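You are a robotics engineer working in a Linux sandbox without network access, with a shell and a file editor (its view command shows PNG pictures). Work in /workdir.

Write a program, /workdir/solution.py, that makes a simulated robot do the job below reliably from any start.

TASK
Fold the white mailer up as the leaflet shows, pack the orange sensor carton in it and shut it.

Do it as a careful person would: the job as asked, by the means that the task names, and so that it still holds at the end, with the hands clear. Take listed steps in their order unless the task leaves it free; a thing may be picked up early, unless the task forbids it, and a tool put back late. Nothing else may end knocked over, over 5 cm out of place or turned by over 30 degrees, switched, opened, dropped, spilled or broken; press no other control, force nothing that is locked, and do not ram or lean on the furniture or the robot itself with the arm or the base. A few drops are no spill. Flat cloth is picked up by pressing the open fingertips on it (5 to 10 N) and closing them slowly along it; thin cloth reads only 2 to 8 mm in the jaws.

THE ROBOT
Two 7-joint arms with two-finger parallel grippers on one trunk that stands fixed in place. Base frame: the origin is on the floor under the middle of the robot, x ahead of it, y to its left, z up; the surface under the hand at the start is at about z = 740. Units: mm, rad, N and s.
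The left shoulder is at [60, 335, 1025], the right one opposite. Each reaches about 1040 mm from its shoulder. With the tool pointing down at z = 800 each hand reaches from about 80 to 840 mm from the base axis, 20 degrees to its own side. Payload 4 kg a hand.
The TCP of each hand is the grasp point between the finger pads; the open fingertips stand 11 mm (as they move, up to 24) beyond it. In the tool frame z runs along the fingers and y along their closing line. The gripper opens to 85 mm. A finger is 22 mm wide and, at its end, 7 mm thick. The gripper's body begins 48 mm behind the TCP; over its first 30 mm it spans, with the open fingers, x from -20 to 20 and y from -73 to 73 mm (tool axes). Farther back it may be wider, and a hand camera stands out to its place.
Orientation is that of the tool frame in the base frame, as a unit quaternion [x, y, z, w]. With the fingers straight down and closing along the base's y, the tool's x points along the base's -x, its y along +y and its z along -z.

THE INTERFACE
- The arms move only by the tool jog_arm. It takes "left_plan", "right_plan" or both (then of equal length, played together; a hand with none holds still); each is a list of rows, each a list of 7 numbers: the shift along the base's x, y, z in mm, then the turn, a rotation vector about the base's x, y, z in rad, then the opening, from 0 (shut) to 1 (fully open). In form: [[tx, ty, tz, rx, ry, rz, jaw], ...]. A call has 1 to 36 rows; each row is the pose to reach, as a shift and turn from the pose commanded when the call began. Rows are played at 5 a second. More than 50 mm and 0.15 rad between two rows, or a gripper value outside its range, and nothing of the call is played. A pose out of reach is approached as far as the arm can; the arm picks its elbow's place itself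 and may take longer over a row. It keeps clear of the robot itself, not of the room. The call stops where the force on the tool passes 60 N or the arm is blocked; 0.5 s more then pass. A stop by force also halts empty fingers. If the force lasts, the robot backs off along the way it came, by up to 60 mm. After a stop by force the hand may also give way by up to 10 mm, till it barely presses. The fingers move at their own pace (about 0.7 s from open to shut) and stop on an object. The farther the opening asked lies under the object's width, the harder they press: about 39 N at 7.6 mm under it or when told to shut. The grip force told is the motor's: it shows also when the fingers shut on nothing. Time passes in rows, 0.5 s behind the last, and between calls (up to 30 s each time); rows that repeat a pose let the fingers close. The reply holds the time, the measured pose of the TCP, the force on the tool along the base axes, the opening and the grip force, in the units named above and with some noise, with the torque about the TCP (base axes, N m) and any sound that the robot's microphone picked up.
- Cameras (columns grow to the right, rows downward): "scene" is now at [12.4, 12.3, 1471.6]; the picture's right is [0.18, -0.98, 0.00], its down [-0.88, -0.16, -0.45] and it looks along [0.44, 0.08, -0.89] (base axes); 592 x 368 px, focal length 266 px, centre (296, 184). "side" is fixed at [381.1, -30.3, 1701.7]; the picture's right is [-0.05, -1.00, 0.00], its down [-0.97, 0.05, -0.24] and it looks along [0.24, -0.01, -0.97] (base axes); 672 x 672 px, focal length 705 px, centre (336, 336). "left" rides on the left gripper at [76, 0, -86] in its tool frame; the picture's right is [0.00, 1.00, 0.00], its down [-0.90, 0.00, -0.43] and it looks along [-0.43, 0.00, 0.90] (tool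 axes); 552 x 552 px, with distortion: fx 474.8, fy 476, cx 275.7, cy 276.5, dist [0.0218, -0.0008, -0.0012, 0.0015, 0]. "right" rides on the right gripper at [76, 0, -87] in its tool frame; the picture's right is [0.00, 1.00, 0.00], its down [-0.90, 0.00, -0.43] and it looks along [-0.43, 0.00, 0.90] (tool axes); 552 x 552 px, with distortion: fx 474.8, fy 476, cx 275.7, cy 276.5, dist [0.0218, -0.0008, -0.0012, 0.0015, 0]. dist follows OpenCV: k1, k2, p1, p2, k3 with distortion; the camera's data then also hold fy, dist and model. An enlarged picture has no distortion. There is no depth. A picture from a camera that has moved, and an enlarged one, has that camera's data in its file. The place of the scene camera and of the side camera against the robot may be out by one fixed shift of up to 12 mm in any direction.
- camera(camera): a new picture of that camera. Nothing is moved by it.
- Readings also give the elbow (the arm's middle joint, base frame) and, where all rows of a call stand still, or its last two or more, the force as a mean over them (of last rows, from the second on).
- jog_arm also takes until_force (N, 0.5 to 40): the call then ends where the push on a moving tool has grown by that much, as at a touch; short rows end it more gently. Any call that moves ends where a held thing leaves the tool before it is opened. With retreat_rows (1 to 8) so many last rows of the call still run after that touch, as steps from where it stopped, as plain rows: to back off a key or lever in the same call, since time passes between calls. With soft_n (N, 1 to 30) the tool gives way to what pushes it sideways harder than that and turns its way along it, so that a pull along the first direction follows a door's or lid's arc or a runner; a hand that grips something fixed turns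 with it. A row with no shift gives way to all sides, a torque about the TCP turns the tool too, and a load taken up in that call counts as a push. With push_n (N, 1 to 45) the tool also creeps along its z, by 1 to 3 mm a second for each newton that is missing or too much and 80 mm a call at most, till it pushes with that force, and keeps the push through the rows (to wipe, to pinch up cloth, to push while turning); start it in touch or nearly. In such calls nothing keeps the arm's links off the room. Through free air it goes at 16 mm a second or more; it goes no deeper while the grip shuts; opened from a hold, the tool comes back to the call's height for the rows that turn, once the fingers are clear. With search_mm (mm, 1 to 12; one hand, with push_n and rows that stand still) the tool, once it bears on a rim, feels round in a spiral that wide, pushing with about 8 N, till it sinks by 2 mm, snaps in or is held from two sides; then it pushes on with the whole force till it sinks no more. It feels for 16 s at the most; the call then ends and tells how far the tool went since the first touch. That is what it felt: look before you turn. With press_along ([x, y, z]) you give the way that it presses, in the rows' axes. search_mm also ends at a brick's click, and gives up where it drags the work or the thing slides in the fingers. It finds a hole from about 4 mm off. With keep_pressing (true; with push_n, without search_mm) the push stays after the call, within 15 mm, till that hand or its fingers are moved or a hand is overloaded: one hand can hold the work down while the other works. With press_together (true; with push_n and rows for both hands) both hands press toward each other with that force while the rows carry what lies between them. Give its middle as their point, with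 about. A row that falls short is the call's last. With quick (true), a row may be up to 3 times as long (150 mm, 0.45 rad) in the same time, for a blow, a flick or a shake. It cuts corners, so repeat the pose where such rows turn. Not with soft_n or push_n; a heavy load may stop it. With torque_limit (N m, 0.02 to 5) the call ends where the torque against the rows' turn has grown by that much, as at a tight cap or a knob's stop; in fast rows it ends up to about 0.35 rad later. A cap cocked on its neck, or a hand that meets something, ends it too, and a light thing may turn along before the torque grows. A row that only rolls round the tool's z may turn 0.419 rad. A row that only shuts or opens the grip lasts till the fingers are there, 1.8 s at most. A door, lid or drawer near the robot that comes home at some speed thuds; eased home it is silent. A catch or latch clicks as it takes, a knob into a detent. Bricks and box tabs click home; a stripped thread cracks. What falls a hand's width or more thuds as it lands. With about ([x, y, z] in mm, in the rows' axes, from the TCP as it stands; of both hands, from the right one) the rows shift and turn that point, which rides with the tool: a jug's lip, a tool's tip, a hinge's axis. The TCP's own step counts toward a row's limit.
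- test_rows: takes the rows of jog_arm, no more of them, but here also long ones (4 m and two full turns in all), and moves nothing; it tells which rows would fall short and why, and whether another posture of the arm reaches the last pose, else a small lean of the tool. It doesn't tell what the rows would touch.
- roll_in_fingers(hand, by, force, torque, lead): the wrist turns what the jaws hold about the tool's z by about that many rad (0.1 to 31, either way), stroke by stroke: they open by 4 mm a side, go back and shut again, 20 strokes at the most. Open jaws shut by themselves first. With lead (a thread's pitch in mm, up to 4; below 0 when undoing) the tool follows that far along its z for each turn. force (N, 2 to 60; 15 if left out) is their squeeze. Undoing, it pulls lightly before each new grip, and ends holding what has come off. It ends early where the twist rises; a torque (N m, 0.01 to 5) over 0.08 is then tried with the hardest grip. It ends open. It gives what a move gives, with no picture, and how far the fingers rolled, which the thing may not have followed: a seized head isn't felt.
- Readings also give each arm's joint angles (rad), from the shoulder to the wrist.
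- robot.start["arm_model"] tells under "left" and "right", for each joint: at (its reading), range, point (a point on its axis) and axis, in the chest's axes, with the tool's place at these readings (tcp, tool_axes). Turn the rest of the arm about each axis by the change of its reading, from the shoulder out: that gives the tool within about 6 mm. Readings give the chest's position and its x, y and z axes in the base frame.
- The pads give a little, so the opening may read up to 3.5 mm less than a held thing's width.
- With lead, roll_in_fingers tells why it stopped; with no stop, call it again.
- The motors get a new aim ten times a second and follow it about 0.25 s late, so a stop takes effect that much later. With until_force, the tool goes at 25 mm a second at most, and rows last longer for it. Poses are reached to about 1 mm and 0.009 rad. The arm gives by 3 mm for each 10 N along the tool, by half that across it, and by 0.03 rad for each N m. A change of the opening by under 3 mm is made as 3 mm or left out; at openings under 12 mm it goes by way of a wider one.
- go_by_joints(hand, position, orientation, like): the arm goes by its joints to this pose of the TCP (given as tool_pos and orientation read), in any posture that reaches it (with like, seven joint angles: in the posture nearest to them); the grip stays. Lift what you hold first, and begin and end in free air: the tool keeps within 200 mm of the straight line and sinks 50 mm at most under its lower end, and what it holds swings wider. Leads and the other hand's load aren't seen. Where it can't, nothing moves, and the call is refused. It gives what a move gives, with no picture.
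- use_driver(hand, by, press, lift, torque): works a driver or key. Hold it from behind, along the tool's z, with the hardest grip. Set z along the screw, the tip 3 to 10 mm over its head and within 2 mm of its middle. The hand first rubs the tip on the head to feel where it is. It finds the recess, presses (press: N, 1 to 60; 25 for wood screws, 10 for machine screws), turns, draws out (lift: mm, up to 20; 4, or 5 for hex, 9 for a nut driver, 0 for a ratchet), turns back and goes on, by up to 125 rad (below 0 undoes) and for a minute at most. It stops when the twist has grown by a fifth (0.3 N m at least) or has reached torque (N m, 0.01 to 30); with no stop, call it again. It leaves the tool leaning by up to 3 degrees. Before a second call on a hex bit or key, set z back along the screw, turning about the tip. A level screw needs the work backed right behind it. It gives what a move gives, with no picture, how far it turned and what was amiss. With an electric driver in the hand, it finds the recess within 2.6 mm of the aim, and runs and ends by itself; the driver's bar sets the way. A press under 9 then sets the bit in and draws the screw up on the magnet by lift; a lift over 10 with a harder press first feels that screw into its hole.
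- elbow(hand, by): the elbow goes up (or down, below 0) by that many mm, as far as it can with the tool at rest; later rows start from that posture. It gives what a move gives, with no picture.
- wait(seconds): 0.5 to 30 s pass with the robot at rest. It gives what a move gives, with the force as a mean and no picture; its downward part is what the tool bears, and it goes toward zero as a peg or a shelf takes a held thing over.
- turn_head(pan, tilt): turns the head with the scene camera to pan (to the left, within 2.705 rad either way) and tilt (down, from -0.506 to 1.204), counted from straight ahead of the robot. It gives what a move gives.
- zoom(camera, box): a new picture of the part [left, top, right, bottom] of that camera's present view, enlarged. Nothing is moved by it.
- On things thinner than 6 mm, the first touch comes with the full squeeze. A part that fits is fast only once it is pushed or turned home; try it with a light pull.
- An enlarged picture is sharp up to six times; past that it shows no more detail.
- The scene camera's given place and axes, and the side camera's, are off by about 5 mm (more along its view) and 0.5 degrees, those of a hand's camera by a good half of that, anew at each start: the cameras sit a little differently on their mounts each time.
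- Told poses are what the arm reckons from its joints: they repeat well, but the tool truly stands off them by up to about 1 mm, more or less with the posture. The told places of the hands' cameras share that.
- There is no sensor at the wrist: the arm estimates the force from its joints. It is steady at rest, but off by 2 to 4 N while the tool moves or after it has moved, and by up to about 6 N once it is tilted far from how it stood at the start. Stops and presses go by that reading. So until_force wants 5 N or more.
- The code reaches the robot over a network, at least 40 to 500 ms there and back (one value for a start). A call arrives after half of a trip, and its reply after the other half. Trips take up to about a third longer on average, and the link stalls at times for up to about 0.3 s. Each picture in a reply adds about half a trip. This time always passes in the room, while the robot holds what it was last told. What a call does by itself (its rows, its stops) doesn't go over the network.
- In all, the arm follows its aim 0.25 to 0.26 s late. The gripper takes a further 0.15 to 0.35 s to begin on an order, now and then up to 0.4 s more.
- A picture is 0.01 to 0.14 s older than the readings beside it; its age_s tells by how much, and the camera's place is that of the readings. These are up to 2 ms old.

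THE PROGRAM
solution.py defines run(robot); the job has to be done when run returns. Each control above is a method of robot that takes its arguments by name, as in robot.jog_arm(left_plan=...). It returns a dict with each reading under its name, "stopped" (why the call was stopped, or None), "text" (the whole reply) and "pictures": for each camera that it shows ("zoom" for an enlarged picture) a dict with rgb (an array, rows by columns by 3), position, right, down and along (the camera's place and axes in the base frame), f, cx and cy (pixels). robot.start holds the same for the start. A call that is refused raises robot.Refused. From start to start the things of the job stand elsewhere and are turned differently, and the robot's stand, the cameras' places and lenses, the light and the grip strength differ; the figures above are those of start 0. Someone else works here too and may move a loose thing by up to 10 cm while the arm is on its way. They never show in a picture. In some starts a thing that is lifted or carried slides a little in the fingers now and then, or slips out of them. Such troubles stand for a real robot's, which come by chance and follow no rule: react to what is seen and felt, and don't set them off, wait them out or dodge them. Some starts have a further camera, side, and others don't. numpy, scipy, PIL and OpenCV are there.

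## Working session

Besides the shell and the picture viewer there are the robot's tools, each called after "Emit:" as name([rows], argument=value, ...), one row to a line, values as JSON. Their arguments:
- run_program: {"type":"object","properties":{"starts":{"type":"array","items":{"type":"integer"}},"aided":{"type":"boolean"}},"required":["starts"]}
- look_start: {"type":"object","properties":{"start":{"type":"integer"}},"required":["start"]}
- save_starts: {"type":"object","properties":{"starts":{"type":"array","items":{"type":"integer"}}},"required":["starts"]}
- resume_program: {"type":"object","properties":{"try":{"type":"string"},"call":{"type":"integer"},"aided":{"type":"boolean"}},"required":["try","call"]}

Start 0 reads:
clock: 0.0
left_tool_pos: [521.6, 152.8, 1001.9]
left_orientation: [0.0, 1.0, 0.001, 0.0]
left_ft_force: [0.0, 0.0, 0.0]
left_ft_torque: [0.0, 0.0, 0.0]
left_gripper_width: 85.3
left_grip_force: 0.1
left_joint angles: [-0.045, 0.574, -0.709, 1.36, 0.374, 1.342, 2.475]
left_elbow: [284.0, 347.1, 1380.0]
right_tool_pos: [466.1, -279.8, 1071.4]
right_orientation: [0.0, 1.0, 0.0, 0.001]
right_ft_force: [0.0, 0.0, 0.0]
right_ft_torque: [0.0, 0.0, 0.0]
right_gripper_width: 85.3
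right_grip_force: 0.1
right_joint angles: [-0.696, 0.567, -1.389, 1.477, 0.559, 1.553, 2.471]
right_elbow: [222.9, -480.1, 1383.0]
chest position: [0.0, 0.0, 1024.9]
chest axes: [[1.0, 0.0004, 0.0], [-0.0004, 1.0, 0.0], [0.0, 0.0, 1.0]]
head pan, tilt: [0.178, 1.107]
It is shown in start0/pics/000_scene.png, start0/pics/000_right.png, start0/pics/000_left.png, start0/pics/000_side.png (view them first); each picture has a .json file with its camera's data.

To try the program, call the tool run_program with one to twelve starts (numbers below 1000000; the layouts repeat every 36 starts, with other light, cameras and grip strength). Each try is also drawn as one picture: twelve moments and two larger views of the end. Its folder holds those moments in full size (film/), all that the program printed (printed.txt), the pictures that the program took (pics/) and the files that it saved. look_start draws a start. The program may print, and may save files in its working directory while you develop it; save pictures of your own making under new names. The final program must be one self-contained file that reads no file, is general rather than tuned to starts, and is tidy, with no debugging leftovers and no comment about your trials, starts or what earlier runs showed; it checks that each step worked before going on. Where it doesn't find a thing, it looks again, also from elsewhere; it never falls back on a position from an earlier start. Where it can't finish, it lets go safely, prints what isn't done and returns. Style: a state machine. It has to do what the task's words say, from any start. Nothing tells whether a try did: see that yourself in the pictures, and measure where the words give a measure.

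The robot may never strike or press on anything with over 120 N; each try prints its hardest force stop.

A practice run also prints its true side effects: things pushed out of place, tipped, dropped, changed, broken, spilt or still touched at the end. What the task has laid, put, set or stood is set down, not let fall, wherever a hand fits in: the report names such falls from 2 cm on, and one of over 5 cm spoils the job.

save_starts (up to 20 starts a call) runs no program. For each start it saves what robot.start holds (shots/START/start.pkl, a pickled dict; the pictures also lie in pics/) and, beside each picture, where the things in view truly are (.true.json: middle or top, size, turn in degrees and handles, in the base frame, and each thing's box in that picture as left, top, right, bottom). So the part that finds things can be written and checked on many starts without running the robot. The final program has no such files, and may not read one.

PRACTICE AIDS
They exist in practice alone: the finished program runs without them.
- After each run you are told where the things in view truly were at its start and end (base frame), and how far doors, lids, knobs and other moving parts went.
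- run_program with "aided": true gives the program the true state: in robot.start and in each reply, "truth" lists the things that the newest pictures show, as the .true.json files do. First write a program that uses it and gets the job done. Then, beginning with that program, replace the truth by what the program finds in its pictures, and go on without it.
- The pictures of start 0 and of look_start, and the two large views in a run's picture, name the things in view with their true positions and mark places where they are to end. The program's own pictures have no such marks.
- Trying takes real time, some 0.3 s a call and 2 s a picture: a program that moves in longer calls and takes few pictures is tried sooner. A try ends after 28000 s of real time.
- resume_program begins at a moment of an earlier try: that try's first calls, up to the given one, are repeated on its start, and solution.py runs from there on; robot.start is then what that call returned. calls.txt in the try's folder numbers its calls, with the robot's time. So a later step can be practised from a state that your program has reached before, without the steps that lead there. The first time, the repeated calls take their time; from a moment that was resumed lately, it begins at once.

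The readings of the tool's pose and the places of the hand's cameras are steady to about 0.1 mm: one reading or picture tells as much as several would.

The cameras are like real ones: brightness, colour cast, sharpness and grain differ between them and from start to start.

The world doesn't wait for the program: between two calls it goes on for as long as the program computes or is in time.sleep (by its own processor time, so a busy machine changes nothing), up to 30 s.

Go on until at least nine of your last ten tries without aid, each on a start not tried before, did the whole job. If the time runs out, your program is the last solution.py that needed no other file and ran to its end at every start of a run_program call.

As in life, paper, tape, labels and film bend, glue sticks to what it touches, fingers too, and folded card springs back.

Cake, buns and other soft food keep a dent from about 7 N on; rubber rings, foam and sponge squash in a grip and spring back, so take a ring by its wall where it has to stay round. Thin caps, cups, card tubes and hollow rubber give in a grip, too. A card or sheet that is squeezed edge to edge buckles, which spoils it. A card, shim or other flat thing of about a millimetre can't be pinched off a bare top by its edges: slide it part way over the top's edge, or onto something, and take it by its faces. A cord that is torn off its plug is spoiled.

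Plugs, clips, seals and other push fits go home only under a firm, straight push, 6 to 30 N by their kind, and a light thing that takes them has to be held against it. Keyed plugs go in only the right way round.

```bash
cd /workdir; ls -laR . | head -50; cat start0/pics/*.json; nproc; free -g
```

```text
.:
total 16
drwxr-xr-x  4 agent agent 4096 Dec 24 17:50 .
drwxr-xr-x 22 root  root  4096 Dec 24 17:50 ..
drwxr-xr-x  2 agent agent 4096 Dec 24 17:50 pics
drwxr-xr-x  3 agent agent 4096 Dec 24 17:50 start0

./pics:
total 8
drwxr-xr-x 2 agent agent 4096 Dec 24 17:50 .
drwxr-xr-x 4 agent agent 4096 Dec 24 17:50 ..

./start0:
total 12
drwxr-xr-x 3 agent agent 4096 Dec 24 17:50 .
drwxr-xr-x 4 agent agent 4096 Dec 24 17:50 ..
drwxr-xr-x 2 agent agent 4096 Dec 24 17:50 pics

./start0/pics:
total 1664
drwxr-xr-x 2 agent agent   4096 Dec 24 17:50 .
drwxr-xr-x 3 agent agent   4096 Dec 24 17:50 ..
-rw-r--r-- 1 agent agent    272 Jan  1  1970 000_left.json
-rw-r--r-- 1 agent agent 370169 Jan  1  1970 000_left.png
-rw-r--r-- 1 agent agent    273 Jan  1  1970 000_right.json
-rw-r--r-- 1 agent agent 362097 Jan  1  1970 000_right.png
-rw-r--r-- 1 agent agent    192 Jan  1  1970 000_scene.json
-rw-r--r-- 1 agent agent 361784 Jan  1  1970 000_scene.png
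-rw-r--r-- 1 agent agent    195 Jan  1  1970 000_side.json
-rw-r--r-- 1 agent agent 577070 Jan  1  1970 000_side.png
{"position": [445.9, 152.4, 1087.6], "right": [0.0014, 1.0, 0.0019], "down": [0.9021, -0.0021, 0.4316], "along": [0.4316, 0.0011, -0.9021], "f": 474.8, "cx": 275.7, "cy": 276.5, "fy": 476.0, "dist": [0.0218, -0.0008, -0.0012, 0.0015, 0], "model": "radial", "age_s": 0.033}{"position": [389.6, -280.0, 1157.5], "right": [0.0009, 1.0, 0.0008], "down": [0.9017, -0.0012, 0.4324], "along": [0.4324, 0.0004, -0.9017], "f": 474.8, "cx": 275.7, "cy": 276.5, "fy": 476.0, "dist": [0.0218, -0.0008, -0.0012, 0.0015, 0], "model": "radial", "age_s": 0.022}{"position": [12.4, 12.3, 1471.6], "right": [0.1774, -0.9841, 0.0], "down": [-0.8803, -0.1587, -0.4471], "along": [0.44, 0.0793, -0.8945], "f": 265.6, "cx": 296.0, "cy": 184.0, "age_s": 0.031}{"position": [381.1, -30.3, 1701.7], "right": [-0.0478, -0.9989, 0.0], "down": [-0.97, 0.0464, -0.2388], "along": [0.2385, -0.0114, -0.9711], "f": 704.9, "cx": 336.0, "cy": 336.0, "age_s": 0.029}2
               total        used        free      shared  buff/cache   available
Mem:               3           0           3           0           0           3
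Swap:              0           0           0
```

View /workdir/start0/pics/000_scene.png

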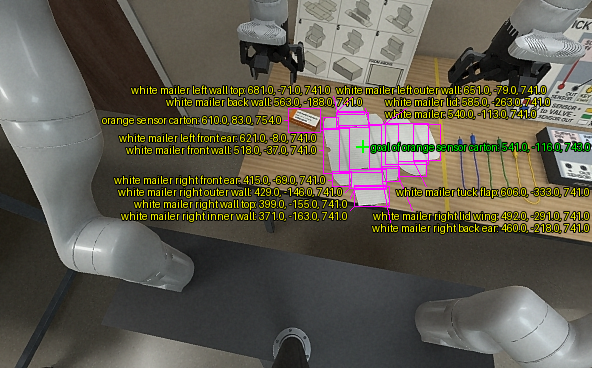

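View /workdir/start0/pics/000_side.png

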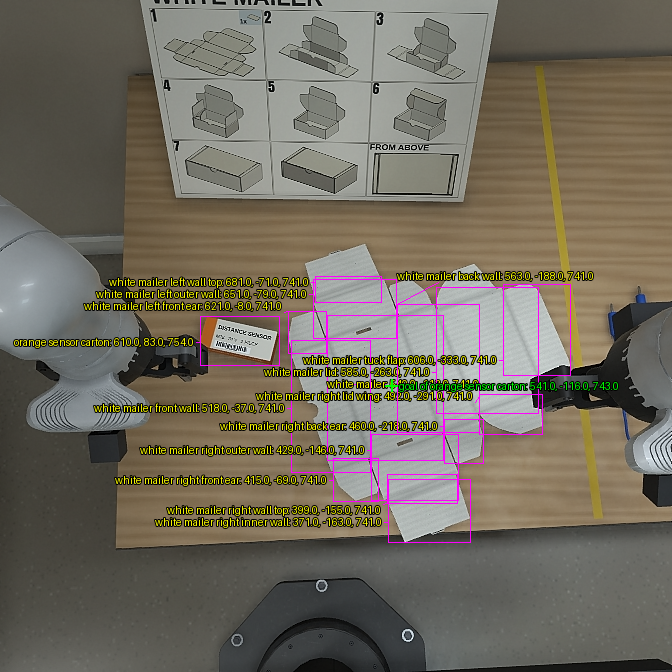

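View /workdir/start0/pics/000_left.png

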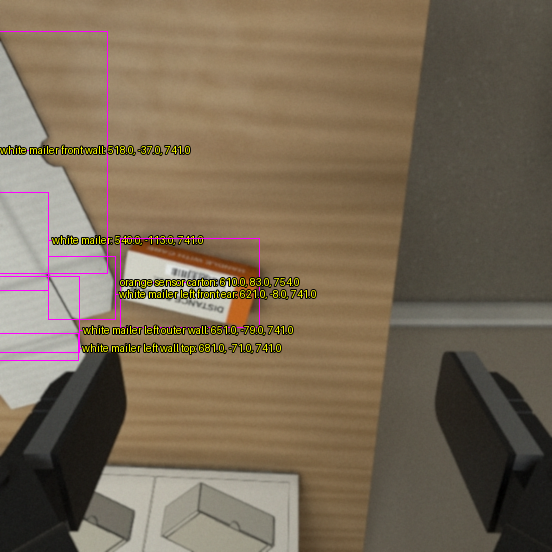

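View /workdir/start0/pics/000_right.png

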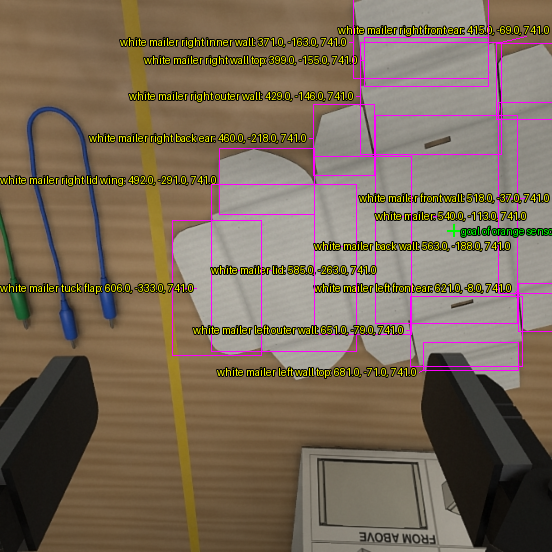

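Emit:
save_starts(starts=[0,1,2,3,4,5,6,7,8,9,10,11,12,13,14,15,16,17,18,19])

```text
shots/0: start.pkl, pics/000_scene.true.json, pics/000_right.true.json, pics/000_left.true.json, pics/000_side.true.json
shots/1: start.pkl, pics/000_scene.true.json, pics/000_right.true.json, pics/000_left.true.json, pics/000_side.true.json
shots/2: start.pkl, pics/000_scene.true.json, pics/000_right.true.json, pics/000_left.true.json, pics/000_side.true.json
shots/3: start.pkl, pics/000_scene.true.json, pics/000_right.true.json, pics/000_left.true.json, pics/000_side.true.json
shots/4: start.pkl, pics/000_scene.true.json, pics/000_right.true.json, pics/000_left.true.json, pics/000_side.true.json
shots/5: start.pkl, pics/000_scene.true.json, pics/000_right.true.json, pics/000_left.true.json, pics/000_side.true.json
shots/6: start.pkl, pics/000_scene.true.json, pics/000_right.true.json, pics/000_left.true.json, pics/000_side.true.json
shots/7: start.pkl, pics/000_scene.true.json, pics/000_right.true.json, pics/000_left.true.json, pics/000_side.true.json
shots/8: start.pkl, pics/000_scene.true.json, pics/000_right.true.json, pics/000_left.true.json, pics/000_side.true.json
shots/9: start.pkl, pics/000_scene.true.json, pics/000_right.true.json, pics/000_left.true.json, pics/000_side.true.json
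shots/10: start.pkl, pics/000_scene.true.json, pics/000_right.true.json, pics/000_left.true.json, pics/000_side.true.json
shots/11: start.pkl, pics/000_scene.true.json, pics/000_right.true.json, pics/000_left.true.json, pics/000_side.true.json
shots/12: start.pkl, pics/000_scene.true.json, pics/000_right.true.json, pics/000_left.true.json, pics/000_side.true.json
shots/13: start.pkl, pics/000_scene.true.json, pics/000_right.true.json, pics/000_left.true.json, pics/000_side.true.json
shots/14: start.pkl, pics/000_scene.true.json, pics/000_right.true.json, pics/000_left.true.json, pics/000_side.true.json
shots/15: start.pkl, pics/000_scene.true.json, pics/000_right.true.json, pics/000_left.true.json, pics/000_side.true.json
shots/16: start.pkl, pics/000_scene.true.json, pics/000_right.true.json, pics/000_left.true.json, pics/000_side.true.json
shots/17: start.pkl, pics/000_scene.true.json, pics/000_right.true.json, pics/000_left.true.json, pics/000_side.true.json
shots/18: start.pkl, pics/000_scene.true.json, pics/000_right.true.json, pics/000_left.true.json, pics/000_side.true.json
shots/19: start.pkl, pics/000_scene.true.json, pics/000_right.true.json, pics/000_left.true.json, pics/000_side.true.json
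```

Emit:
save_starts(starts=[20,21,22,23,24,25,26,27,28,29,30,31,32,33,34,35])

```text
shots/20: start.pkl, pics/000_scene.true.json, pics/000_right.true.json, pics/000_left.true.json, pics/000_side.true.json
shots/21: start.pkl, pics/000_scene.true.json, pics/000_right.true.json, pics/000_left.true.json, pics/000_side.true.json
shots/22: start.pkl, pics/000_scene.true.json, pics/000_right.true.json, pics/000_left.true.json, pics/000_side.true.json
shots/23: start.pkl, pics/000_scene.true.json, pics/000_right.true.json, pics/000_left.true.json, pics/000_side.true.json
shots/24: start.pkl, pics/000_scene.true.json, pics/000_right.true.json, pics/000_left.true.json, pics/000_side.true.json
shots/25: start.pkl, pics/000_scene.true.json, pics/000_right.true.json, pics/000_left.true.json, pics/000_side.true.json
shots/26: start.pkl, pics/000_scene.true.json, pics/000_right.true.json, pics/000_left.true.json, pics/000_side.true.json
shots/27: start.pkl, pics/000_scene.true.json, pics/000_right.true.json, pics/000_left.true.json, pics/000_side.true.json
shots/28: start.pkl, pics/000_scene.true.json, pics/000_right.true.json, pics/000_left.true.json, pics/000_side.true.json
shots/29: start.pkl, pics/000_scene.true.json, pics/000_right.true.json, pics/000_left.true.json, pics/000_side.true.json
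shots/30: start.pkl, pics/000_scene.true.json, pics/000_right.true.json, pics/000_left.true.json, pics/000_side.true.json
shots/31: start.pkl, pics/000_scene.true.json, pics/000_right.true.json, pics/000_left.true.json, pics/000_side.true.json
shots/32: start.pkl, pics/000_scene.true.json, pics/000_right.true.json, pics/000_left.true.json, pics/000_side.true.json
shots/33: start.pkl, pics/000_scene.true.json, pics/000_right.true.json, pics/000_left.true.json, pics/000_side.true.json
shots/34: start.pkl, pics/000_scene.true.json, pics/000_right.true.json, pics/000_left.true.json, pics/000_side.true.json
shots/35: start.pkl, pics/000_scene.true.json, pics/000_right.true.json, pics/000_left.true.json, pics/000_side.true.json
```

```bash
cd /workdir; ls shots/0 shots/0/pics; python3 -c "
import json,pickle
d=json.load(open('shots/0/pics/000_side.true.json'))
for x in (d if isinstance(d,list) else d.items()): print(x)
s=pickle.load(open('shots/0/start.pkl','rb'))
for k,v in s.items():
    if k=='pictures': print(k, {c:list(p.keys()) for c,p in v.items()})
    else: print(k,v)
"; python3 --version; pip list 2>/dev/null
```

```text
shots/0:
pics
start.pkl

shots/0/pics:
000_left.json
000_left.png
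000_left.true.json
000_right.json
000_right.png
000_right.true.json
000_scene.json
000_scene.png
000_scene.true.json
000_side.json
000_side.png
000_side.true.json
('time_s', 0.0)
('things', [{'name': 'white mailer', 'centre': [540.0, -113.0, 741.0], 'size': [176.0, 103.0, 3.0], 'yaw': -163.0, 'tilt': 0, 'foot_top_z': [740.0, 743.0], 'box': [327, 315, 443, 460]}, {'name': 'orange sensor carton', 'centre': [610.0, 83.0, 754.0], 'size': [100.0, 42.0, 28.0], 'yaw': -105.0, 'tilt': 0, 'foot_top_z': [740.0, 768.0], 'box': [200, 316, 279, 365]}, {'name': 'white mailer inside', 'top': [541.0, -116.0, 743.0], 'size': [132.0, 76.0], 'yaw': -163.0}, {'name': 'white mailer left front ear', 'centre': [621.0, -8.0, 741.0], 'handles': [[638.0, -6.0, 741.0]], 'moves': 'turns', 'axis': [0.29, -0.96, 0.0], 'pivot': [599.0, -12.0, 741.0], 'now': -0.0, 'shut_open': [90.0, 0.0], 'box': [288, 311, 326, 353]}, {'name': 'white mailer front wall', 'centre': [518.0, -37.0, 741.0], 'moves': 'turns', 'axis': [0.96, 0.29, 0.0], 'pivot': [525.0, -63.0, 741.0], 'now': 0.0, 'shut_open': [90.0, 0.0], 'box': [291, 340, 370, 472]}, {'name': 'white mailer right lid wing', 'centre': [492.0, -291.0, 741.0], 'handles': [[478.0, -306.0, 741.0]], 'moves': 'turns', 'axis': [-0.29, 0.96, 0.0], 'pivot': [511.0, -283.0, 741.0], 'now': 0.0, 'shut_open': [90.0, 0.0], 'box': [479, 394, 542, 434]}, {'name': 'white mailer right back ear', 'centre': [460.0, -218.0, 741.0], 'handles': [[442.0, -219.0, 741.0]], 'moves': 'turns', 'axis': [-0.29, 0.96, 0.0], 'pivot': [482.0, -213.0, 741.0], 'now': 0.0, 'shut_open': [90.0, 0.0], 'box': [444, 419, 483, 463]}, {'name': 'white mailer lid', 'centre': [585.0, -263.0, 741.0], 'moves': 'turns', 'axis': [-0.96, -0.29, 0.0], 'pivot': [571.0, -215.0, 741.0], 'now': -0.0, 'shut_open': [90.0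, 0.0], 'box': [436, 287, 538, 413]}, {'name': 'white mailer back wall', 'centre': [563.0, -188.0, 741.0], 'moves': 'turns', 'axis': [-0.96, -0.29, 0.0], 'pivot': [555.0, -162.0, 741.0], 'now': -0.0, 'shut_open': [90.0, 0.0], 'box': [397, 304, 479, 432]}, {'name': 'white mailer right outer wall', 'centre': [429.0, -146.0, 741.0], 'moves': 'turns', 'axis': [-0.29, 0.96, 0.0], 'pivot': [456.0, -138.0, 741.0], 'now': -0.0, 'shut_open': [90.0, 0.0], 'box': [371, 434, 458, 500]}, {'name': 'white mailer right front ear', 'centre': [415.0, -69.0, 741.0], 'handles': [[400.0, -77.0, 741.0]], 'moves': 'turns', 'axis': [-0.29, 0.96, 0.0], 'pivot': [436.0, -60.0, 741.0], 'now': -0.0, 'shut_open': [90.0, 0.0], 'box': [333, 458, 378, 501]}, {'name': 'white mailer right wall top', 'centre': [399.0, -155.0, 741.0], 'moves': 'turns', 'axis': [-0.29, 0.96, 0.0], 'pivot': [403.0, -154.0, 741.0], 'now': -0.0, 'shut_open': [90.0, 0.0], 'box': [387, 474, 457, 503]}, {'name': 'white mailer tuck flap', 'centre': [606.0, -333.0, 741.0], 'handles': [[611.0, -349.0, 741.0]], 'moves': 'turns', 'axis': [-0.96, -0.29, 0.0], 'pivot': [599.0, -310.0, 741.0], 'now': -0.0, 'shut_open': [90.0, 0.0], 'box': [503, 284, 570, 375]}, {'name': 'white mailer right inner wall', 'centre': [371.0, -163.0, 741.0], 'handles': [[352.0, -169.0, 741.0]], 'moves': 'turns', 'axis': [-0.29, 0.96, 0.0], 'pivot': [396.0, -155.0, 741.0], 'now': -0.0, 'shut_open': [90.0, 0.0], 'box': [388, 479, 470, 542]}, {'name': 'white mailer left outer wall', 'centre': [651.0, -79.0, 741.0], 'moves': 'turns', 'axis': [0.29, -0.96, 0.0], 'pivot': [625.0, -87.0, 741.0], 'now': -0.0, 'shut_open': [90.0, 0.0], 'box': [313, 279, 396, 338]}, {'name': 'white mailer left wall top', 'centre': [681.0, -71.0, 741.0], 'moves': 'turns', 'axis': [0.29,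 -0.96, 0.0], 'pivot': [678.0, -72.0, 741.0], 'now': -0.0, 'shut_open': [90.0, 0.0], 'box': [315, 276, 381, 302]}])
stopped None
text clock: 0.0
left_tool_pos: [521.6, 152.8, 1001.9]
left_orientation: [0.0, 1.0, 0.001, 0.0]
left_ft_force: [0.0, 0.0, 0.0]
left_ft_torque: [0.0, 0.0, 0.0]
left_gripper_width: 85.3
left_grip_force: 0.1
left_joint angles: [-0.045, 0.574, -0.709, 1.36, 0.374, 1.342, 2.475]
left_elbow: [284.0, 347.1, 1380.0]
right_tool_pos: [466.1, -279.8, 1071.4]
right_orientation: [0.0, 1.0, 0.0, 0.001]
right_ft_force: [0.0, 0.0, 0.0]
right_ft_torque: [0.0, 0.0, 0.0]
right_gripper_width: 85.3
right_grip_force: 0.1
right_joint angles: [-0.696, 0.567, -1.389, 1.477, 0.559, 1.553, 2.471]
right_elbow: [222.9, -480.1, 1383.0]
chest position: [0.0, 0.0, 1024.9]
chest axes: [[1.0, 0.0004, 0.0], [-0.0004, 1.0, 0.0], [0.0, 0.0, 1.0]]
head pan, tilt: [0.178, 1.107]
clock 0.0
left_tool_pos [521.6, 152.8, 1001.9]
left_orientation [0.0, 1.0, 0.001, 0.0]
left_ft_force [0.0, 0.0, 0.0]
left_ft_torque [0.0, 0.0, 0.0]
left_gripper_width 85.3
left_grip_force 0.1
left_joint angles [-0.045, 0.574, -0.709, 1.36, 0.374, 1.342, 2.475]
left_elbow [284.0, 347.1, 1380.0]
right_tool_pos [466.1, -279.8, 1071.4]
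right_orientation [0.0, 1.0, 0.0, 0.001]
right_ft_force [0.0, 0.0, 0.0]
right_ft_torque [0.0, 0.0, 0.0]
right_gripper_width 85.3
right_grip_force 0.1
right_joint angles [-0.696, 0.567, -1.389, 1.477, 0.559, 1.553, 2.471]
right_elbow [222.9, -480.1, 1383.0]
chest position [0.0, 0.0, 1024.9]
chest axes [[1.0, 0.0004, 0.0], [-0.0004, 1.0, 0.0], [0.0, 0.0, 1.0]]
head pan, tilt [0.178, 1.107]
pictures {'scene': ['position', 'right', 'down', 'along', 'f', 'cx', 'cy', 'age_s', 'rgb'], 'right': ['position', 'right', 'down', 'along', 'f', 'cx', 'cy', 'fy', 'dist', 'model', 'age_s', 'rgb'], 'left': ['position', 'right', 'down', 'along', 'f', 'cx', 'cy', 'fy', 'dist', 'model', 'age_s', 'rgb'], 'side': ['position', 'right', 'down', 'along', 'f', 'cx', 'cy', 'age_s', 'rgb']}
arm_model {'left': {'at': [-0.04468, 0.57386, -0.70878, 1.35926, 0.37298, 1.34251, 2.47435], 'range': [[-3.05433, 3.05433], [-2.19911, 2.19911], [-3.05433, 3.05433], [0.03491, 2.53073], [-3.05433, 3.05433], [-2.04204, 2.04204], [-3.05433, 3.05433]], 'point': [[60.0, 330.0, -128.4], [59.8, 335.4, 0.0], [173.6, 346.8, 176.7], [284.4, 347.0, 355.6], [440.6, 216.3, 310.6], [521.5, 152.3, 286.6], [521.5, 152.4, 119.1]], 'axis': [[0.0, 0.0, -1.0], [-0.0447, 0.999, 0.0], [0.5424, 0.0243, 0.8398], [0.5122, 0.7828, -0.3534], [0.765, -0.6029, -0.2267], [0.6193, 0.7852, 0.0016], [0.0007, 0.0015, -1.0]], 'slides': [False, False, False, False, False, False, False], 'tcp': [521.6, 152.6, -22.9], 'tool_axes': [[-1.0, 0.0006, -0.0007], [0.0006, 1.0, 0.0015], [0.0007, 0.0015, -1.0]]}, 'right': {'at': [-0.69656, 0.56793, -1.38893, 1.4762, 0.55798, 1.55247, 2.47121], 'range': [[-3.05433, 3.05433], [-2.19911, 2.19911], [-3.05433, 3.05433], [0.03491, 2.53073], [-3.05433, 3.05433], [-2.04204, 2.04204], [-3.05433, 3.05433]], 'point': [[60.0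, -330.0, -128.4], [56.6, -334.1, 0.0], [139.3, -411.6, 177.4], [222.7, -479.9, 358.1], [382.8, -346.2, 357.9], [465.7, -280.3, 356.1], [465.7, -280.1, 188.6]], 'axis': [[0.0, 0.0, 1.0], [0.6416, 0.767, 0.0], [-0.4126, 0.3451, -0.843], [-0.5199, 0.6707, 0.529], [-0.7836, -0.621, 0.0172], [-0.6211, 0.7837, -0.0004], [-0.0011, -0.0004, 1.0]], 'slides': [False, False, False, False, False, False, False], 'tcp': [465.9, -280.1, 46.6], 'tool_axes': [[-1.0, 0.0002, -0.0011], [0.0002, 1.0, 0.0004], [0.0011, 0.0004, -1.0]]}}
Python 3.13.15
```

```bash
cd /workdir; cat > summ.py <<'EOF'
import json,pickle,numpy as np
for s in range(36):
    T={}
    import glob
    for f in glob.glob(f'shots/{s}/pics/*.true.json'):
        for t in json.load(open(f))['things']: T[t['name']]=t
    st=pickle.load(open(f'shots/{s}/start.pkl','rb'))
    m=T.get('white mailer');c=T.get('orange sensor carton')
    print(s,m['centre'],m['size'],m['yaw'],'|',c['centre'],c['size'],c['yaw'],'|',T['white mailer inside']['size'], list(st['pictures']), st['head pan, tilt'], [n for n in T if 'mailer' not in n and 'orange' not in n])
EOF
python3 summ.py; python3 -c "
import numpy, scipy, cv2, PIL; print(numpy.__version__, scipy.__version__, cv2.__version__)
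try:
    import matplotlib; print('mpl')
except Exception as e: print(e)
try:
    import mujoco; print('mj')
except Exception as e: print(e)
"; which gcc g++ cc
```

```text
0 [540.0, -113.0, 741.0] [176.0, 103.0, 3.0] -163.0 | [610.0, 83.0, 754.0] [100.0, 42.0, 28.0] -105.0 | [132.0, 76.0] ['scene', 'right', 'left', 'side'] [0.178, 1.107] []
1 [568.0, -67.0, 741.0] [176.0, 103.0, 3.0] -149.0 | [616.0, 205.0, 754.0] [100.0, 42.0, 28.0] -42.0 | [132.0, 76.0] ['scene', 'right', 'left', 'side'] [0.447, 1.028] []
2 [578.0, -102.0, 741.0] [176.0, 103.0, 3.0] -55.0 | [385.0, -15.0, 754.0] [100.0, 42.0, 28.0] -9.0 | [132.0, 76.0] ['scene', 'right', 'left', 'side'] [-0.138, 1.007] []
3 [536.0, -125.0, 741.0] [176.0, 103.0, 3.0] 66.0 | [526.0, 137.0, 754.0] [100.0, 42.0, 28.0] -70.0 | [132.0, 76.0] ['scene', 'right', 'left', 'side'] [0.014, 0.972] []
4 [471.0, -152.0, 741.0] [176.0, 103.0, 3.0] -173.0 | [677.0, 131.0, 754.0] [100.0, 42.0, 28.0] -20.0 | [132.0, 76.0] ['scene', 'right', 'left', 'side'] [-0.365, 1.107] ['blue plug', 'blue patch lead', 'green plug']
5 [431.0, -139.0, 741.0] [176.0, 103.0, 3.0] -50.0 | [469.0, 178.0, 754.0] [100.0, 42.0, 28.0] -24.0 | [132.0, 76.0] ['scene', 'right', 'left', 'side'] [0.258, 1.201] ['blue plug']
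6 [543.0, -163.0, 741.0] [176.0, 103.0, 3.0] -42.0 | [400.0, 185.0, 754.0] [100.0, 42.0, 28.0] 56.0 | [132.0, 76.0] ['scene', 'right', 'left', 'side'] [-0.009, 1.021] []
7 [606.0, -241.0, 741.0] [176.0, 103.0, 3.0] -57.0 | [625.0, 54.0, 754.0] [100.0, 42.0, 28.0] 46.0 | [132.0, 76.0] ['scene', 'right', 'left', 'side'] [-0.047, 0.937] []
8 [480.0, 12.0, 741.0] [176.0, 103.0, 3.0] -62.0 | [485.0, 282.0, 754.0] [100.0, 42.0, 28.0] -104.0 | [132.0, 76.0] ['scene', 'right', 'left', 'side'] [0.487, 1.059] []
9 [552.0, 11.0, 741.0] [176.0, 103.0, 3.0] -63.0 | [529.0, 302.0, 754.0] [100.0, 42.0, 28.0] 174.0 | [132.0, 76.0] ['scene', 'right', 'left', 'side'] [0.182, 0.969] []
10 [534.0, -160.0, 741.0] [176.0, 103.0, 3.0] -24.0 | [461.0, 119.0, 754.0] [100.0, 42.0, 28.0] -137.0 | [132.0, 76.0] ['scene', 'right', 'left', 'side'] [-0.031, 0.976] []
11 [560.0, -55.0, 741.0] [176.0, 103.0, 3.0] -105.0 | [377.0, 59.0, 754.0] [100.0, 42.0, 28.0] -65.0 | [132.0, 76.0] ['scene', 'right', 'left', 'side'] [0.084, 1.012] []
12 [592.0, -158.0, 741.0] [176.0, 103.0, 3.0] -141.0 | [528.0, 74.0, 754.0] [100.0, 42.0, 28.0] -70.0 | [132.0, 76.0] ['scene', 'right', 'left', 'side'] [0.239, 1.089] []
13 [565.0, -44.0, 741.0] [176.0, 103.0, 3.0] -85.0 | [431.0, 167.0, 754.0] [100.0, 42.0, 28.0] 120.0 | [132.0, 76.0] ['scene', 'right', 'left', 'side'] [0.204, 1.012] []
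14 [671.0, -85.0, 741.0] [176.0, 103.0, 3.0] 142.0 | [450.0, 100.0, 754.0] [100.0, 42.0, 28.0] 28.0 | [132.0, 76.0] ['scene', 'right', 'left', 'side'] [-0.389, 1.004] []
15 [620.0, -192.0, 741.0] [176.0, 103.0, 3.0] -19.0 | [551.0, 68.0, 754.0] [100.0, 42.0, 28.0] 37.0 | [132.0, 76.0] ['scene', 'right', 'left', 'side'] [0.272, 0.817] []
16 [364.0, -143.0, 741.0] [176.0, 103.0, 3.0] -99.0 | [562.0, 128.0, 754.0] [100.0, 42.0, 28.0] -123.0 | [132.0, 76.0] ['scene', 'right', 'left', 'side'] [-0.094, 1.045] ['blue plug', 'green plug', 'blue patch lead']
17 [426.0, -110.0, 741.0] [176.0, 103.0, 3.0] -66.0 | [473.0, 145.0, 754.0] [100.0, 42.0, 28.0] 81.0 | [132.0, 76.0] ['scene', 'right', 'left', 'side'] [-0.211, 1.058] ['blue plug']
18 [586.0, -159.0, 741.0] [176.0, 103.0, 3.0] 43.0 | [481.0, 122.0, 754.0] [100.0, 42.0, 28.0] 68.0 | [132.0, 76.0] ['scene', 'right', 'left', 'side'] [0.021, 0.963] []
19 [436.0, -41.0, 741.0] [176.0, 103.0, 3.0] -53.0 | [426.0, 220.0, 754.0] [100.0, 42.0, 28.0] 154.0 | [132.0, 76.0] ['scene', 'right', 'left', 'side'] [-0.047, 1.171] []
20 [480.0, -85.0, 741.0] [176.0, 103.0, 3.0] 169.0 | [577.0, 75.0, 754.0] [100.0, 42.0, 28.0] -162.0 | [132.0, 76.0] ['scene', 'right', 'left', 'side'] [-0.054, 0.986] []
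21 [607.0, -163.0, 741.0] [176.0, 103.0, 3.0] -79.0 | [477.0, 64.0, 754.0] [100.0, 42.0, 28.0] -38.0 | [132.0, 76.0] ['scene', 'right', 'left', 'side'] [-0.246, 0.97] []
22 [395.0, -95.0, 741.0] [176.0, 103.0, 3.0] -116.0 | [579.0, 60.0, 754.0] [100.0, 42.0, 28.0] -59.0 | [132.0, 76.0] ['scene', 'right', 'left', 'side'] [-0.239, 1.079] []
23 [392.0, -133.0, 741.0] [176.0, 103.0, 3.0] -73.0 | [514.0, 99.0, 754.0] [100.0, 42.0, 28.0] 1.0 | [132.0, 76.0] ['scene', 'right', 'left', 'side'] [-0.531, 1.084] []
24 [539.0, 4.0, 741.0] [176.0, 103.0, 3.0] 66.0 | [444.0, 228.0, 754.0] [100.0, 42.0, 28.0] 163.0 | [132.0, 76.0] ['scene', 'right', 'left', 'side'] [0.243, 0.988] []
25 [635.0, -168.0, 741.0] [176.0, 103.0, 3.0] -59.0 | [518.0, 163.0, 754.0] [100.0, 42.0, 28.0] 124.0 | [132.0, 76.0] ['scene', 'right', 'left', 'side'] [-0.337, 1.054] []
26 [590.0, -76.0, 741.0] [176.0, 103.0, 3.0] -143.0 | [374.0, 71.0, 754.0] [100.0, 42.0, 28.0] 21.0 | [132.0, 76.0] ['scene', 'right', 'left', 'side'] [-0.187, 1.047] []
27 [484.0, -140.0, 741.0] [176.0, 103.0, 3.0] 35.0 | [580.0, 130.0, 754.0] [100.0, 42.0, 28.0] -137.0 | [132.0, 76.0] ['scene', 'right', 'left', 'side'] [-0.208, 1.011] ['blue plug', 'blue patch lead', 'green plug']
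28 [541.0, -94.0, 741.0] [176.0, 103.0, 3.0] -95.0 | [611.0, 171.0, 754.0] [100.0, 42.0, 28.0] -140.0 | [132.0, 76.0] ['scene', 'right', 'left', 'side'] [0.084, 0.97] []
29 [521.0, -5.0, 741.0] [176.0, 103.0, 3.0] 165.0 | [542.0, 365.0, 754.0] [100.0, 42.0, 28.0] -87.0 | [132.0, 76.0] ['scene', 'right', 'left', 'side'] [0.178, 0.984] []
30 [552.0, -113.0, 741.0] [176.0, 103.0, 3.0] -141.0 | [562.0, 132.0, 754.0] [100.0, 42.0, 28.0] 100.0 | [132.0, 76.0] ['scene', 'right', 'left', 'side'] [-0.129, 0.962] []
31 [527.0, -160.0, 741.0] [176.0, 103.0, 3.0] -50.0 | [573.0, 131.0, 754.0] [100.0, 42.0, 28.0] -37.0 | [132.0, 76.0] ['scene', 'right', 'left', 'side'] [0.012, 0.979] []
32 [545.0, -122.0, 741.0] [176.0, 103.0, 3.0] -172.0 | [549.0, 165.0, 754.0] [100.0, 42.0, 28.0] 142.0 | [132.0, 76.0] ['scene', 'right', 'left', 'side'] [-0.162, 0.976] []
33 [359.0, -180.0, 742.0] [176.0, 103.0, 3.0] -129.0 | [536.0, 152.0, 754.0] [100.0, 42.0, 28.0] 41.0 | [132.0, 76.0] ['scene', 'right', 'left', 'side'] [-0.124, 1.068] ['blue plug', 'green plug', 'yellow plug']
34 [623.0, -94.0, 741.0] [176.0, 103.0, 3.0] -73.0 | [499.0, 172.0, 754.0] [100.0, 42.0, 28.0] -77.0 | [132.0, 76.0] ['scene', 'right', 'left', 'side'] [0.387, 1.058] []
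35 [423.0, -141.0, 741.0] [176.0, 103.0, 3.0] -10.0 | [630.0, 122.0, 754.0] [100.0, 42.0, 28.0] 179.0 | [132.0, 76.0] ['scene', 'right', 'left', 'side'] [-0.141, 1.019] ['blue plug', 'blue patch lead']
2.3.5 1.16.1 4.12.0
No module named 'matplotlib'
mjwhich: no gcc in (/usr/local/sbin:/usr/local/bin:/usr/sbin:/usr/bin:/sbin:/bin)
which: no g++ in (/usr/local/sbin:/usr/local/bin:/usr/sbin:/usr/bin:/sbin:/bin)
which: no cc in (/usr/local/sbin:/usr/local/bin:/usr/sbin:/usr/bin:/sbin:/bin)
```

```bash
cd /workdir; python3 -c "
from PIL import Image
ims=[Image.open(f'shots/{s}/pics/000_side.png').resize((448,448)) for s in range(12)]
W=Image.new('RGB',(448*4,448*3))
for i,im in enumerate(ims): W.paste(im,(448*(i%4),448*(i//4)))
W.save('pics/sides.png')
"
```

```text
(no output)
```

View /workdir/pics/sides.png

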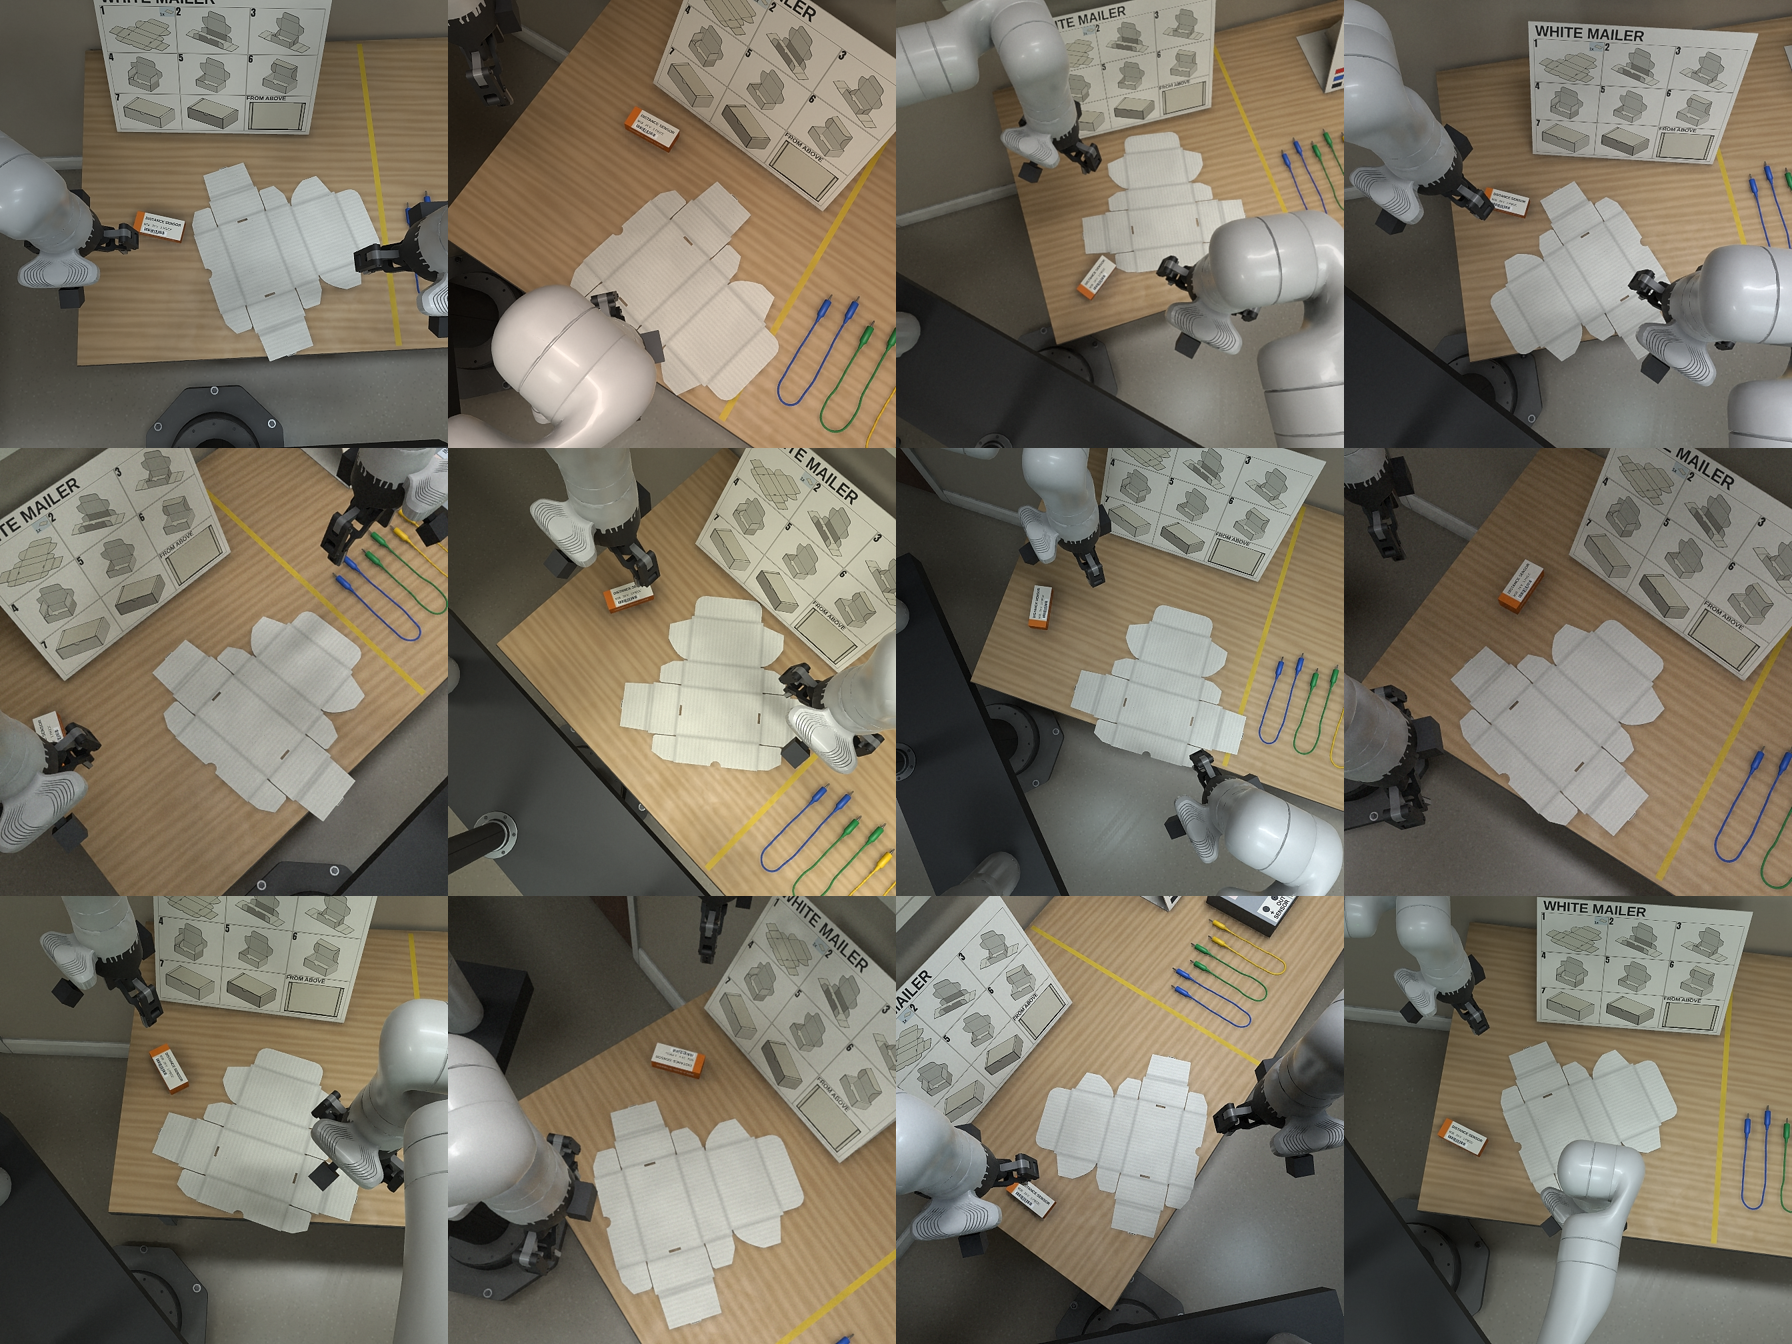

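```bash
cd /workdir; cat > solution.py <<'EOF'
import numpy as np
from PIL import Image
def run(robot):
    r=robot.zoom(camera="side", box=[135,0,505,205])
    print(r['text'])
    r=robot.zoom(camera="side", box=[145,5,270,85])
    r=robot.zoom(camera="side", box=[260,5,385,85])
    r=robot.zoom(camera="side", box=[370,5,495,85])
    r=robot.zoom(camera="side", box=[150,75,275,145])
    r=robot.zoom(camera="side", box=[260,75,385,145])
    r=robot.zoom(camera="side", box=[360,75,485,145])
    r=robot.zoom(camera="side", box=[155,135,280,205])
    r=robot.zoom(camera="side", box=[260,135,385,205])
    r=robot.zoom(camera="side", box=[360,135,485,205])
    r=robot.jog_arm(right_plan=[[0,-30*i,0,0,0,0,1] for i in range(1,6)])
    print(r['text'])
    print(r.keys(), r['pictures'].keys())
    r=robot.zoom(camera="side", box=[270,230,590,550])
    r=robot.zoom(camera="side", box=[280,235,440,395])
    r=robot.zoom(camera="side", box=[420,235,580,395])
    r=robot.zoom(camera="side", box=[320,390,480,550])
    print({k:v for k,v in r['pictures']['zoom'].items() if k!='rgb'}, r['pictures']['zoom']['rgb'].shape)
    print([m for m in dir(robot) if not m.startswith('_')])
EOF
python3 -c "import mujoco; print(mujoco.__version__)"
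```

```text
3.10.0
```

Emit:
run_program(starts=[0], aided=true)

```text
start 0: the program ran to its end; ended at 5 s after 15 calls; force stops 0; side effects: none; picture: runs/003_start0/film.png
truly, at the start (base frame, mm): white mailer middle [540.0, -113.0, 741.0], turned -163.0 degrees; orange sensor carton middle [610.0, 83.0, 754.0], turned -105.0 degrees; white mailer inside top [541.0, -116.0, 743.0], turned -163.0 degrees; white mailer left front ear middle [621.0, -8.0, 741.0], turned to -0.0 degrees (shut 90.0, open 0.0); white mailer front wall middle [518.0, -37.0, 741.0], turned to 0.0 degrees (shut 90.0, open 0.0); white mailer right lid wing middle [492.0, -291.0, 741.0], turned to 0.0 degrees (shut 90.0, open 0.0); white mailer right back ear middle [460.0, -218.0, 741.0], turned to 0.0 degrees (shut 90.0, open 0.0); white mailer lid middle [585.0, -263.0, 741.0], turned to -0.0 degrees (shut 90.0, open 0.0); white mailer back wall middle [563.0, -188.0, 741.0], turned to -0.0 degrees (shut 90.0, open 0.0); white mailer right outer wall middle [429.0, -146.0, 741.0], turned to -0.0 degrees (shut 90.0, open 0.0); white mailer right front ear middle [415.0, -69.0, 741.0], turned to -0.0 degrees (shut 90.0, open 0.0); white mailer right wall top middle [399.0, -155.0, 741.0], turned to -0.0 degrees (shut 90.0, open 0.0); white mailer tuck flap middle [606.0, -333.0, 741.0], turned to -0.0 degrees (shut 90.0, open 0.0); white mailer right inner wall middle [371.0, -163.0, 741.0], turned to -0.0 degrees (shut 90.0, open 0.0); white mailer left outer wall middle [651.0, -79.0, 741.0], turned to -0.0 degrees (shut 90.0, open 0.0); white mailer left wall top middle [681.0, -71.0, 741.0], turned to -0.0 degrees (shut 90.0, open 0.0)
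truly, at the end (base frame, mm): white mailer middle [540.0, -113.0, 741.0], turned -163.0 degrees; orange sensor carton middle [610.0, 83.0, 754.0], turned -105.0 degrees; white mailer inside top [541.0, -116.0, 743.0], turned -163.0 degrees; white mailer left front ear middle [621.0, -8.0, 741.0], turned to -0.0 degrees (shut 90.0, open 0.0); white mailer front wall middle [518.0, -37.0, 741.0], turned to 0.0 degrees (shut 90.0, open 0.0); blue patch lead middle [512.0, -463.0, 742.0]; green patch lead middle [513.0, -549.0, 742.0]; blue plug middle [614.0, -440.0, 746.0], turned -90.0 degrees; white mailer right front ear middle [415.0, -69.0, 741.0], turned to -0.0 degrees (shut 90.0, open 0.0); white mailer right lid wing middle [492.0, -291.0, 741.0], turned to 0.0 degrees (shut 90.0, open 0.0); green plug middle [614.0, -526.0, 746.0], turned -90.0 degrees; white mailer tuck flap middle [606.0, -333.0, 741.0], turned to -0.0 degrees (shut 90.0, open 0.0); white mailer left outer wall middle [651.0, -79.0, 741.0], turned to -0.0 degrees (shut 90.0, open 0.0); blue plug middle [638.0, -483.0, 746.0], turned -90.0 degrees; white mailer left wall top middle [681.0, -71.0, 741.0], turned to -0.0 degrees (shut 90.0, open 0.0); white mailer left inner wall middle [710.0, -62.0, 741.0], turned to -0.0 degrees (shut 90.0, open 0.0)
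truly, parts that move: white mailer left front ear turns from 90 (shut) to 0 (open) degrees: -0 at the start, -0 to -0 on the way, -0 at the end; white mailer front wall turns from 90 (shut) to 0 (open) degrees: 0 at the start, 0 to 0 on the way, 0 at the end; white mailer right lid wing turns from 90 (shut) to 0 (open) degrees: 0 at the start, 0 to 0 on the way, 0 at the end; white mailer right back ear turns from 90 (shut) to 0 (open) degrees: 0 at the start, 0 to 0 on the way, 0 at the end; white mailer lid turns from 90 (shut) to 0 (open) degrees: -0 at the start, -0 to -0 on the way, -0 at the end; white mailer back wall turns from 90 (shut) to 0 (open) degrees: -0 at the start, -0 to -0 on the way, -0 at the end; white mailer right outer wall turns from 90 (shut) to 0 (open) degrees: -0 at the start, -0 to -0 on the way, -0 at the end; white mailer right front ear turns from 90 (shut) to 0 (open) degrees: -0 at the start, -0 to -0 on the way, -0 at the end
1.82 times; it has an f, cx and cy of its own
clock: 3.9
left_tool_pos: [521.6, 152.7, 1001.9]
left_orientation: [0.0, 1.0, 0.001, 0.0]
left_ft_force: [1.0, 0.5, -1.7]
left_ft_torque: [-0.15, 0.17, -0.05]
left_gripper_width: 85.3
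left_grip_force: 0.0
left_joint angles: [-0.045, 0.574, -0.709, 1.36, 0.374, 1.342, 2.475]
left_elbow: [284.0, 347.1, 1380.0]
right_tool_pos: [465.8, -430.5, 1071.3]
right_orientation: [0.0, 1.0, 0.003, 0.001]
right_ft_force: [-0.5, 0.9, 0.0]
right_ft_torque: [-0.23, 0.11, -0.05]
right_gripper_width: 85.3
right_grip_force: 0.2
right_joint angles: [-1.045, 0.632, -1.449, 1.447, 0.623, 1.595, 2.787]
right_elbow: [172.1, -546.0, 1368.1]
right joints allow a turn about the tool's z of: [6.283, -0.698]
chest position: [0.0, 0.0, 1024.9]
chest axes: [[1.0, 0.0, 0.0], [0.0, 1.0, 0.0], [0.0, 0.0, 1.0]]
head pan, tilt: [0.178, 1.107]
dict_keys(['stopped', 'text', 'clock', 'left_tool_pos', 'left_orientation', 'left_ft_force', 'left_ft_torque', 'left_gripper_width', 'left_grip_force', 'left_joint angles', 'left_elbow', 'right_tool_pos', 'right_orientation', 'right_ft_force', 'right_ft_torque', 'right_gripper_width', 'right_grip_force', 'right_joint angles', 'right_elbow', "right joints allow a turn about the tool's z of", 'chest position', 'chest axes', 'head pan, tilt', 'truth', 'pictures']) dict_keys([])
{'position': array([ 381.1,  -30.3, 1701.7]), 'right': array([-0.0478, -0.9989,  0.    ]), 'down': array([-0.97  ,  0.0464, -0.2388]), 'along': array([ 0.2385, -0.0114, -0.9711]), 'f': 2960.7, 'cx': 67.2, 'cy': -226.8, 'age_s': 0.033} (672, 672, 3)
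['Refused', 'start']
```

```bash
cd /workdir; ls -R runs/003_start0; cat runs/003_start0/calls.txt; python3 -c "
from PIL import Image
import glob
fs=sorted(glob.glob('runs/003_start0/pics/*zoom*.png'))
print(fs)
ims=[Image.open(f) for f in fs[1:10]]
print([i.size for i in ims])
W=Image.new('RGB',(672*3,430+380*2))
for i,im in enumerate(ims): W.paste(im,(672*(i%3),[0,430,810][i//3]))
W.save('pics/leaf.png')
"
```

```text
runs/003_start0:
calls.txt
film
film.png
pics
printed.txt
solution.py

runs/003_start0/film:
00_0s.png
01_0s.png
02_0s.png
03_0s.png
04_0s.png
05_0s.png
06_5s.png
07_5s.png
08_5s.png
09_5s.png
10_5s.png
11_5s.png

runs/003_start0/pics:
000_left.json
000_left.png
000_right.json
000_right.png
000_scene.json
000_scene.png
000_side.json
000_side.png
001_zoom.json
001_zoom.png
002_zoom.json
002_zoom.png
003_zoom.json
003_zoom.png
004_zoom.json
004_zoom.png
005_zoom.json
005_zoom.png
006_zoom.json
006_zoom.png
007_zoom.json
007_zoom.png
008_zoom.json
008_zoom.png
009_zoom.json
009_zoom.png
010_zoom.json
010_zoom.png
012_zoom.json
012_zoom.png
013_zoom.json
013_zoom.png
014_zoom.json
014_zoom.png
015_zoom.json
015_zoom.png
1 0.1 s zoom
2 0.3 s zoom
3 0.6 s zoom
4 0.8 s zoom
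5 1.0 s zoom
6 1.3 s zoom
7 1.5 s zoom
8 1.7 s zoom
9 1.9 s zoom
10 2.2 s zoom
11 3.9 s jog_arm
12 4.1 s zoom
13 4.3 s zoom
14 4.5 s zoom
15 4.8 s zoom
['runs/003_start0/pics/001_zoom.png', 'runs/003_start0/pics/002_zoom.png', 'runs/003_start0/pics/003_zoom.png', 'runs/003_start0/pics/004_zoom.png', 'runs/003_start0/pics/005_zoom.png', 'runs/003_start0/pics/006_zoom.png', 'runs/003_start0/pics/007_zoom.png', 'runs/003_start0/pics/008_zoom.png', 'runs/003_start0/pics/009_zoom.png', 'runs/003_start0/pics/010_zoom.png', 'runs/003_start0/pics/012_zoom.png', 'runs/003_start0/pics/013_zoom.png', 'runs/003_start0/pics/014_zoom.png', 'runs/003_start0/pics/015_zoom.png']
[(672, 672), (672, 672), (672, 672), (672, 672), (672, 672), (672, 672), (672, 672), (672, 672), (672, 672)]
```

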